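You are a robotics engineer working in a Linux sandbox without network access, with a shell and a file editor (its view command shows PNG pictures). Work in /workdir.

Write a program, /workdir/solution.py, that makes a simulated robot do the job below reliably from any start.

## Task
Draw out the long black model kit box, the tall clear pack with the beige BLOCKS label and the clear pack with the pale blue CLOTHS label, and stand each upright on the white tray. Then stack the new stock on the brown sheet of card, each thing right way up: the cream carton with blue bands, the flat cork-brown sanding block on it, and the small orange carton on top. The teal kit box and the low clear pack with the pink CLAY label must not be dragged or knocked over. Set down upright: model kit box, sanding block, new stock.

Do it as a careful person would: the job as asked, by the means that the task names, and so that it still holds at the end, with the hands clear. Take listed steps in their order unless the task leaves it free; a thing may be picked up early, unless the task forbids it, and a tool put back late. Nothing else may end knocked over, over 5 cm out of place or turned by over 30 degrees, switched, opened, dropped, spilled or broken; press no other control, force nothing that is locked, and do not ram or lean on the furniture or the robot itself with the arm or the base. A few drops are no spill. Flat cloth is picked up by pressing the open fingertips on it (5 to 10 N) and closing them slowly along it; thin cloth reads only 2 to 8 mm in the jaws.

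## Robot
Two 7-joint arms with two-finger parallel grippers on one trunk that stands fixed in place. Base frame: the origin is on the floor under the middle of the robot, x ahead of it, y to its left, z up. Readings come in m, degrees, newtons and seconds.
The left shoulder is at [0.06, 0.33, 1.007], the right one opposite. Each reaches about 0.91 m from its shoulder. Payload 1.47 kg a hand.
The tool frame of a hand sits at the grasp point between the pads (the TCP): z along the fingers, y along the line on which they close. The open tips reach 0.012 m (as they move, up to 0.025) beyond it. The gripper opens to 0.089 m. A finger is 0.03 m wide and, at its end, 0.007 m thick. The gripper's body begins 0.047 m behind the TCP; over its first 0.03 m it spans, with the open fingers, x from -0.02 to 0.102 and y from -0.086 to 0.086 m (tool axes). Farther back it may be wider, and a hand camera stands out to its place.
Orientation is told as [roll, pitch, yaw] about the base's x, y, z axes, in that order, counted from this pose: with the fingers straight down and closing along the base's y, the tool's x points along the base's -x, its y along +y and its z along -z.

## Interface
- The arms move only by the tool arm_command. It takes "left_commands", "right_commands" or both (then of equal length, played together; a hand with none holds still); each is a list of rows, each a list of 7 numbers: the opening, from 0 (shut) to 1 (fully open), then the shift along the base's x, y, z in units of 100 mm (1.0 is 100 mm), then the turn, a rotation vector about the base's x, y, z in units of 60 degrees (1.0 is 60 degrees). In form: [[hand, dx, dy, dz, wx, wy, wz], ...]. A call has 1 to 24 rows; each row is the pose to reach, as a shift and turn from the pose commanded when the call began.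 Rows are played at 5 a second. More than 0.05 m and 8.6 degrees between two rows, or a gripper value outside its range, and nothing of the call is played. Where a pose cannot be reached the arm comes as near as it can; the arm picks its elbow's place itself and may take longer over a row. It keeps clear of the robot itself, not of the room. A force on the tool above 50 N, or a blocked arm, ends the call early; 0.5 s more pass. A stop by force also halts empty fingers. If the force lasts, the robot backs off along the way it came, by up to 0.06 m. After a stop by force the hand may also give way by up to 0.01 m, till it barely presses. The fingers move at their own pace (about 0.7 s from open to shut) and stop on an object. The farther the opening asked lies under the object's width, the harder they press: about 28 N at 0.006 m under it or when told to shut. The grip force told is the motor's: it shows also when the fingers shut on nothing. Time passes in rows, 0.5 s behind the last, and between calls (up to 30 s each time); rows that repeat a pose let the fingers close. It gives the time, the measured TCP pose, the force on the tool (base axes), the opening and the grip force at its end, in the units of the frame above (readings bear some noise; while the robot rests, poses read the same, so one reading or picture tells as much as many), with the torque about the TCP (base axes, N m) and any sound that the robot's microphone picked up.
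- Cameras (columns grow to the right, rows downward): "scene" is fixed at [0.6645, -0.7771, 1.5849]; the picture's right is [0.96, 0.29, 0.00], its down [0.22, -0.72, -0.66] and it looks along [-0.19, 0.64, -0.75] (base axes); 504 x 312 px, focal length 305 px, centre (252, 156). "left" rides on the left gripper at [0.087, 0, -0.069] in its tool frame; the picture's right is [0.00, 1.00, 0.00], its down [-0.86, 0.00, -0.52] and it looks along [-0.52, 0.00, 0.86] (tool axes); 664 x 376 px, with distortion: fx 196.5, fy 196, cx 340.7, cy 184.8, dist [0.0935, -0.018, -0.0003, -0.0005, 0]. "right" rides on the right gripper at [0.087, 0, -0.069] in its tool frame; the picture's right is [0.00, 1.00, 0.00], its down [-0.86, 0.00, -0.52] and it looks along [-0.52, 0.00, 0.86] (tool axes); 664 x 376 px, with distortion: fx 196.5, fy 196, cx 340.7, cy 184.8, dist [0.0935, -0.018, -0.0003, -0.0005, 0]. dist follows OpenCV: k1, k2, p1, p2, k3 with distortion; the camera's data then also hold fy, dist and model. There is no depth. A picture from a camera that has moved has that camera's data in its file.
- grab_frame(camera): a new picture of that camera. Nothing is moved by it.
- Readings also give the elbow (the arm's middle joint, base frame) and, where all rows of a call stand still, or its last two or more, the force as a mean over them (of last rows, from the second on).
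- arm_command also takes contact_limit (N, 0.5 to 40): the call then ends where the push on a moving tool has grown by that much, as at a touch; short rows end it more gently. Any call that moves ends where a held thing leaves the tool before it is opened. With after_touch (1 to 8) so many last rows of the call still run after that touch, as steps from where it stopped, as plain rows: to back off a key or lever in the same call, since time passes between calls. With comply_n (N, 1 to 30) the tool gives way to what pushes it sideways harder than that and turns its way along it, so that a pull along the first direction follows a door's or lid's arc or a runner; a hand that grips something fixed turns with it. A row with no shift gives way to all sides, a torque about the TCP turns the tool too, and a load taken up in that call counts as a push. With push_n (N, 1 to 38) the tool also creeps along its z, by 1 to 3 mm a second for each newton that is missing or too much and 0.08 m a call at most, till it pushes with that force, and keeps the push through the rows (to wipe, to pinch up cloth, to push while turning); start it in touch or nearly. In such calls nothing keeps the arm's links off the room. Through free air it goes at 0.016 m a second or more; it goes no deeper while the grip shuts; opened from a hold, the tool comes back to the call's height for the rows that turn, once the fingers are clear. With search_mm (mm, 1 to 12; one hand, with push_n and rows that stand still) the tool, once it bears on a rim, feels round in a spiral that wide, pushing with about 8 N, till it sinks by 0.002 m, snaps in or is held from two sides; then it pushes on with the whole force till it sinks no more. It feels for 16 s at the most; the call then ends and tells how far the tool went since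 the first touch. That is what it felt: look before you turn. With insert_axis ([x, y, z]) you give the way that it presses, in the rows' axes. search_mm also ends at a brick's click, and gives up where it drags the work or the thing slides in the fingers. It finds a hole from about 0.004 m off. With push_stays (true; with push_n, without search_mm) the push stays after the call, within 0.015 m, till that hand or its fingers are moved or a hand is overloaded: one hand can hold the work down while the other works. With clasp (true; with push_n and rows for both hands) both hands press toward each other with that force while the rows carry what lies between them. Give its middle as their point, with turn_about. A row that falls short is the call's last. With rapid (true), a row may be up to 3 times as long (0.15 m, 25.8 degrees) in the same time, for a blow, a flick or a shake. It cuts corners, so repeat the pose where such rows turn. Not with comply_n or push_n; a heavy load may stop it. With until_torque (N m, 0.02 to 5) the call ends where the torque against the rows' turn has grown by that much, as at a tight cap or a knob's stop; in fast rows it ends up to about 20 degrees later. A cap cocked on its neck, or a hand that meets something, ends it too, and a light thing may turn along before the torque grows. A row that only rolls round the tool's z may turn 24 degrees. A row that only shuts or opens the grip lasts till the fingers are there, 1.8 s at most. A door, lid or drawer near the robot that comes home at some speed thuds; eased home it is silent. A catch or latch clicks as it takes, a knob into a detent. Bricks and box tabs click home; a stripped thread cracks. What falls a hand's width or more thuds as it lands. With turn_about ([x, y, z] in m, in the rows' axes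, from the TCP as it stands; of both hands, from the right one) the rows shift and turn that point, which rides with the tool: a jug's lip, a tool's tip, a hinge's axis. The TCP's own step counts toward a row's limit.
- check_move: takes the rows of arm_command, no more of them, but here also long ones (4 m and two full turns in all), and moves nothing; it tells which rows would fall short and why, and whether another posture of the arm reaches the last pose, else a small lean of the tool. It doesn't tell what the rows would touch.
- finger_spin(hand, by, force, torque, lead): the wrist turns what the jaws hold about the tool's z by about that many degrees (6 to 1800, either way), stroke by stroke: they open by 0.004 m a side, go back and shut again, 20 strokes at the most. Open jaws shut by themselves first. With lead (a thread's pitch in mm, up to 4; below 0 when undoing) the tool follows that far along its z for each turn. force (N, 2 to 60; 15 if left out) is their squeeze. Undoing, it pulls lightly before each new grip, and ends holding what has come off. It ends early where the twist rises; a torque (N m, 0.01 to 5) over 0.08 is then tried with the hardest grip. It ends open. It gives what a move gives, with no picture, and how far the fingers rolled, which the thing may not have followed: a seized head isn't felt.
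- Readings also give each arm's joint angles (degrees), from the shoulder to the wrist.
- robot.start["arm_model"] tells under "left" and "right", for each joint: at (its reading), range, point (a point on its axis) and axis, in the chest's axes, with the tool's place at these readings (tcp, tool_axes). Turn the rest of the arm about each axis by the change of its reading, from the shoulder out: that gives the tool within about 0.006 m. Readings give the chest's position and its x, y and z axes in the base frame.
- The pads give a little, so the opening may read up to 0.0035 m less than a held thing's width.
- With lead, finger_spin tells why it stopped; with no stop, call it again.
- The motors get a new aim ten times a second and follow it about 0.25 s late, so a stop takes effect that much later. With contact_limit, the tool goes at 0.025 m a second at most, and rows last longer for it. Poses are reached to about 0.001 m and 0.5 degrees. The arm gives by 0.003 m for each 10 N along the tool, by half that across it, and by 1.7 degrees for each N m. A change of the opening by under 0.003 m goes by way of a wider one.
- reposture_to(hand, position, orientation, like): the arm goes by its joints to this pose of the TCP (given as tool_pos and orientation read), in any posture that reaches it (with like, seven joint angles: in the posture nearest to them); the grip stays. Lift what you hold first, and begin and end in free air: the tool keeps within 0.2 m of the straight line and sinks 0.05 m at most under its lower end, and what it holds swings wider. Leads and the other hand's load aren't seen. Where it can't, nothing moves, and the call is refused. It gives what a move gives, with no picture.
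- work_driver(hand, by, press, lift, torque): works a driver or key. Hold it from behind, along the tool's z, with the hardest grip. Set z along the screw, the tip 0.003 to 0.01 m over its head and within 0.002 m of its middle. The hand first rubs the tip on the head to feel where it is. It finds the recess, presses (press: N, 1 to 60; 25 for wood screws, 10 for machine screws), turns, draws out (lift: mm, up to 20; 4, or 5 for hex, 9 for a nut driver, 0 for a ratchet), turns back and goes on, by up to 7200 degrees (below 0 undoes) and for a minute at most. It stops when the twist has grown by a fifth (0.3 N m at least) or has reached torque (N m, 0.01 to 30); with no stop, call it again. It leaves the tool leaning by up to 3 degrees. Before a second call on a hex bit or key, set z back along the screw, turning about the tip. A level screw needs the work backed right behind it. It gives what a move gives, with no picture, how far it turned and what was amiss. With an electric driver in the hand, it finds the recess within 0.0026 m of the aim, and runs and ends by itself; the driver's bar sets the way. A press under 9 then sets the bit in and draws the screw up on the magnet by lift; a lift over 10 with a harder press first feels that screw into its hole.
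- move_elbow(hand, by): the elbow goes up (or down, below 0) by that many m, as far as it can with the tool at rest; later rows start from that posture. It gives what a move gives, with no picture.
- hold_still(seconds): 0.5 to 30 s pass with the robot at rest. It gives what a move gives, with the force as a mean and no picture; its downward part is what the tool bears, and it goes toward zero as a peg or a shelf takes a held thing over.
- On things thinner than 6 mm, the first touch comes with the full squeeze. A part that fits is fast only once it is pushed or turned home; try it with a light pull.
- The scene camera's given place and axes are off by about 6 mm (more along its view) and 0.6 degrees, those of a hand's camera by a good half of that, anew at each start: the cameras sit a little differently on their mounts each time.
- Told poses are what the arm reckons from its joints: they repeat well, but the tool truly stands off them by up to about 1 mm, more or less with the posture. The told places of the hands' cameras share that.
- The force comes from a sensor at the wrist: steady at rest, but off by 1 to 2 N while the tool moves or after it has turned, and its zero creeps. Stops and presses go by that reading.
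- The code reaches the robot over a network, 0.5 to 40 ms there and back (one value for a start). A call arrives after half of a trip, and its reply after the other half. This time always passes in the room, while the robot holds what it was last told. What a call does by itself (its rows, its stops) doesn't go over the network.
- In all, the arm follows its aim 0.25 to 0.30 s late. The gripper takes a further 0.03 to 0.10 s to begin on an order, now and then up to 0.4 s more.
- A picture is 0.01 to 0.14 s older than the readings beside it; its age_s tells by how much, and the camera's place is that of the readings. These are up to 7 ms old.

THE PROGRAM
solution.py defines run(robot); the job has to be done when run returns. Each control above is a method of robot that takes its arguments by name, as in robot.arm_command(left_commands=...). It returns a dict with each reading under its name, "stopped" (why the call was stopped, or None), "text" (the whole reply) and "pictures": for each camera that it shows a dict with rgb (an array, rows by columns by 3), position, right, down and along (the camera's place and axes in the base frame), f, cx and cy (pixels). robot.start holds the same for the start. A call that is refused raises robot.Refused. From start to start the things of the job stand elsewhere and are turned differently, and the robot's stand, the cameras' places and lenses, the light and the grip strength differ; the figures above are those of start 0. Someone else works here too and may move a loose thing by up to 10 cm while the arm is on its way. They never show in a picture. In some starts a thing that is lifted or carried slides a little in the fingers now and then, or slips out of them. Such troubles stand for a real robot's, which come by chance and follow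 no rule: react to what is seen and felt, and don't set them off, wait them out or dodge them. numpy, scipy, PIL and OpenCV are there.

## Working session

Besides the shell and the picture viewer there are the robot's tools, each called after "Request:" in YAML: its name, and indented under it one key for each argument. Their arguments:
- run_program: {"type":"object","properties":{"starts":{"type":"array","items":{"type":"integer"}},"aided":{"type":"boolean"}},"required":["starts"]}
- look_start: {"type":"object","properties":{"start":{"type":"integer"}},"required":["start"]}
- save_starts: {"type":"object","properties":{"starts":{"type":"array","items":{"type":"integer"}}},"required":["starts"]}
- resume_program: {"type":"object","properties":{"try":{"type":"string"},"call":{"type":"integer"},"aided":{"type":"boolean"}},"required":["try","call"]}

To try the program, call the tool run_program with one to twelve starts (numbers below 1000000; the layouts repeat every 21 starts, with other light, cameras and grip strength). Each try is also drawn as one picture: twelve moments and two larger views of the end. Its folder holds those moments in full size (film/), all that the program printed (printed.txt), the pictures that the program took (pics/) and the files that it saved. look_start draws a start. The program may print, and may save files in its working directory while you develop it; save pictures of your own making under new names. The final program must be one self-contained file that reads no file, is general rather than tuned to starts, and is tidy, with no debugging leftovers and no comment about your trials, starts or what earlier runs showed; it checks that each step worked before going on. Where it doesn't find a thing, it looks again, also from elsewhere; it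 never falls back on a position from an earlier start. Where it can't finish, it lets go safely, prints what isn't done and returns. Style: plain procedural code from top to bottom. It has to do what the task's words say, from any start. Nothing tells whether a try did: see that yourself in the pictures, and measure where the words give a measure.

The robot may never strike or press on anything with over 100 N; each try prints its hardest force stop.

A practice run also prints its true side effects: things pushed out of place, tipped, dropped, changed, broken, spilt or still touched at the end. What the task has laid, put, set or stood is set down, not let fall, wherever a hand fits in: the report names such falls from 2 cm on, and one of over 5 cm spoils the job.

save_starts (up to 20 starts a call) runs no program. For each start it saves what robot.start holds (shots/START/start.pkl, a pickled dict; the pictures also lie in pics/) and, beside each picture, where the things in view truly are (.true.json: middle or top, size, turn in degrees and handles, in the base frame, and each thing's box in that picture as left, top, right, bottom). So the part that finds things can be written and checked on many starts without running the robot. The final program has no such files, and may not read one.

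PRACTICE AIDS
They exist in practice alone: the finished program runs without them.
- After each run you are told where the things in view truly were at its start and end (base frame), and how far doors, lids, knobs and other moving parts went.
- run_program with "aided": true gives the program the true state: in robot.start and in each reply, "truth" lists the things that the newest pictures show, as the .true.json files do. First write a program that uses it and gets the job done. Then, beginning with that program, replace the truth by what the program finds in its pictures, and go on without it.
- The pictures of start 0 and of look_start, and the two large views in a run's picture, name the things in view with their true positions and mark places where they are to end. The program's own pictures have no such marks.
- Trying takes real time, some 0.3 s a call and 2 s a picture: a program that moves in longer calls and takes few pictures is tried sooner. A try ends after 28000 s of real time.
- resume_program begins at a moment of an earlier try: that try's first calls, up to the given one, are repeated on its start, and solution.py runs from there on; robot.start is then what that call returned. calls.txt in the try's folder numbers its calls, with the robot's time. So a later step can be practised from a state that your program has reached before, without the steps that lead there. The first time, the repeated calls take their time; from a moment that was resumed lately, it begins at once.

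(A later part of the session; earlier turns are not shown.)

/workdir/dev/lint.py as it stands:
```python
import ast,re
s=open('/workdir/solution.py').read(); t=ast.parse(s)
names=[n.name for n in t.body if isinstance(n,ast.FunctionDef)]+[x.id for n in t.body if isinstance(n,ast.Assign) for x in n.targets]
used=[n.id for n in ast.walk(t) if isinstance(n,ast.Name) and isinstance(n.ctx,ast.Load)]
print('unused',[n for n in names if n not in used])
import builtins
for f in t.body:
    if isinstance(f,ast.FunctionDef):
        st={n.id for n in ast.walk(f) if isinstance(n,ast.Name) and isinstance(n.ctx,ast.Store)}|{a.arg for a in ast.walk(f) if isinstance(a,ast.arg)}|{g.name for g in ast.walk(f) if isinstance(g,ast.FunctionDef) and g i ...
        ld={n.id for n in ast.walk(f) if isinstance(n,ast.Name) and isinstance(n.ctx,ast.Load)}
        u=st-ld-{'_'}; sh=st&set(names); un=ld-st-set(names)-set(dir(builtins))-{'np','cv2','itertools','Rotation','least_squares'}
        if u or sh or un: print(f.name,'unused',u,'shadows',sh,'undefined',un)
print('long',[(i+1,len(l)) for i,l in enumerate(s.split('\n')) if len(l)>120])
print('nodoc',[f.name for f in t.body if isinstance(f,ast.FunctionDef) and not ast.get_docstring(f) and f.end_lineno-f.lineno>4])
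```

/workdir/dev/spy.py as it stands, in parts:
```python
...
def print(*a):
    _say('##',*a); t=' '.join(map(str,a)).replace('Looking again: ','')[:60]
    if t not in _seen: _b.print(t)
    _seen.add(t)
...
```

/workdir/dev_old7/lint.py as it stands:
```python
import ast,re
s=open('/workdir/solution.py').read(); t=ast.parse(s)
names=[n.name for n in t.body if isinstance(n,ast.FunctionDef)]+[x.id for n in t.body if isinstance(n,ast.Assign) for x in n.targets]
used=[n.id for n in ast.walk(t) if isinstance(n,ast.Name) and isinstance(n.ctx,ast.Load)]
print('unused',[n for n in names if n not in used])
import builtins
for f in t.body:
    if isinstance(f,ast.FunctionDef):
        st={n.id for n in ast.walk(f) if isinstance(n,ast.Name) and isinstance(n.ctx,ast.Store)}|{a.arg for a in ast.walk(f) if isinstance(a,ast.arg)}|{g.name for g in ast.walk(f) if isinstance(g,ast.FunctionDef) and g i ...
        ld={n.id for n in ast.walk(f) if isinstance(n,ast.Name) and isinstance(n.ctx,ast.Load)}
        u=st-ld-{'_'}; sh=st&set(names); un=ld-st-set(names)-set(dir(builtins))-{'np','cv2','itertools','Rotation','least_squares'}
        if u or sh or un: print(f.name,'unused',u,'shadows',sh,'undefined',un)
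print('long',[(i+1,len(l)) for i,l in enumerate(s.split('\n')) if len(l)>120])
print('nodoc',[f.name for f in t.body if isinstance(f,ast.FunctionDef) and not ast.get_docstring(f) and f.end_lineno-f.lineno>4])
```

View /workdir/runs/054_start424/film.png

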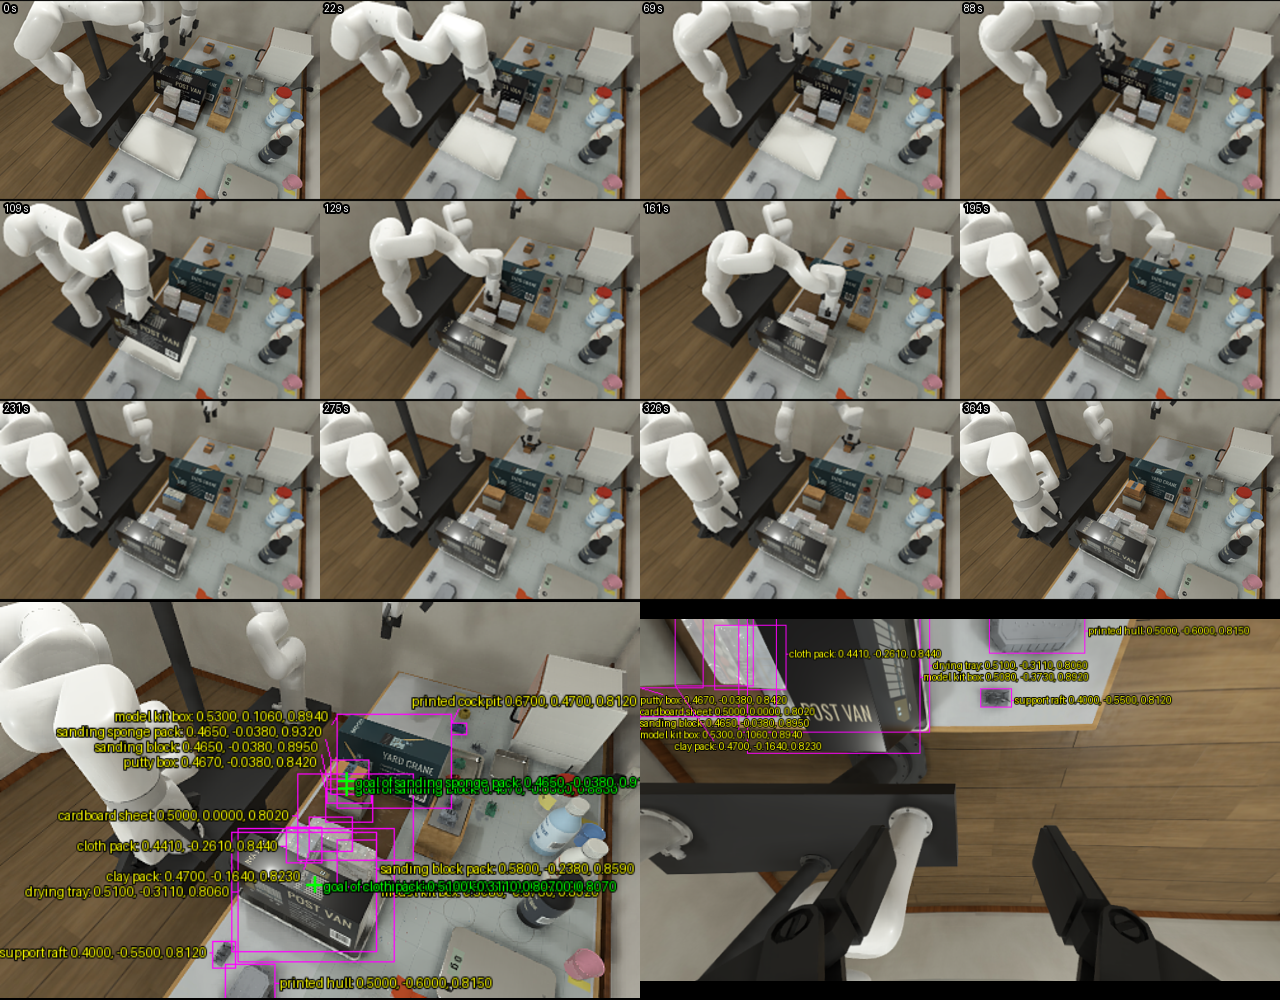

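```bash
cd /workdir && md5sum solution.py && wc -l solution.py && python dev/lint.py; grep -nE "open\(|pickle|truth|imwrite|\.save\(|start [0-9]+" solution.py | head; ls runs | tail -25
```

```text
bb3e349f5ece6c93e6761fb32a3f758f  solution.py
1488 solution.py
unused ['run']
work unused set() shadows set() undefined {'trouble'}
run unused set() shadows set() undefined {'trouble'}
long []
nodoc ['look']
050_start403
051_start403
052_start403
053_start403
054_start420
054_start421
054_start422
054_start423
054_start424
054_start425
054_start426
054_start427
054_start428
054_start429
054_start430
055_start431
055_start432
055_start433
055_start434
055_start435
055_start436
055_start437
055_start438
055_start439
055_start440
```

```bash
cd /workdir && md5sum solution.py && python -c "import ast;ast.parse(open('solution.py').read());print('parses')" && for d in runs/054_* runs/055_*; do echo "== $d: $(tr '\n' '|' < $d/printed.txt | cut -c1-420)"; done
```

```text
bb3e349f5ece6c93e6761fb32a3f758f  solution.py
parses
== runs/054_start420: The job is done.|
== runs/054_start421: The job is done.|
== runs/054_start422: Looking again: the cream carton is not where it was|The job is done.|
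== runs/054_start423: The job is done.|
== runs/054_start424: Looking again: the sanding block is not where it was|Looking again: the orange carton slipped out of the fingers|Looking again: the orange carton slipped out of the fingers|The job is done.|
== runs/054_start425: The job is done.|
== runs/054_start426: Looking again: the sanding block slipped out of the fingers|The job is done.|
== runs/054_start427: The job is done.|
== runs/054_start428: The job is done.|
== runs/054_start429: Looking again: the sanding block slipped out of the fingers|The job is done.|
== runs/054_start430: The job is done.|
== runs/055_start431: The job is done.|
== runs/055_start432: Looking again: the cream carton slipped out of the fingers|Looking again: the cream carton slipped out of the fingers|Looking again: the cream carton slipped out of the fingers|Looking again: the hand cannot get at the cream carton|Looking again: the hand cannot get at the cream carton|Looking again: the hand cannot get at the cream carton|Looking again: the hand cannot get at the cream carton|Looking again: the hand
== runs/055_start433: The job is done.|
== runs/055_start434: Looking again: the fingers met something on their way round the cream carton|Looking again: the cream carton slipped out of the fingers|The job is done.|
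== runs/055_start435: The job is done.|
== runs/055_start436: Looking again: the sanding block slipped out of the fingers|The job is done.|
== runs/055_start437: The job is done.|
== runs/055_start438: Looking again: the BLOCKS pack slipped out of the fingers|Looking again: the sanding block slipped out of the fingers|The job is done.|
== runs/055_start439: The job is done.|
== runs/055_start440: The job is done.|
```

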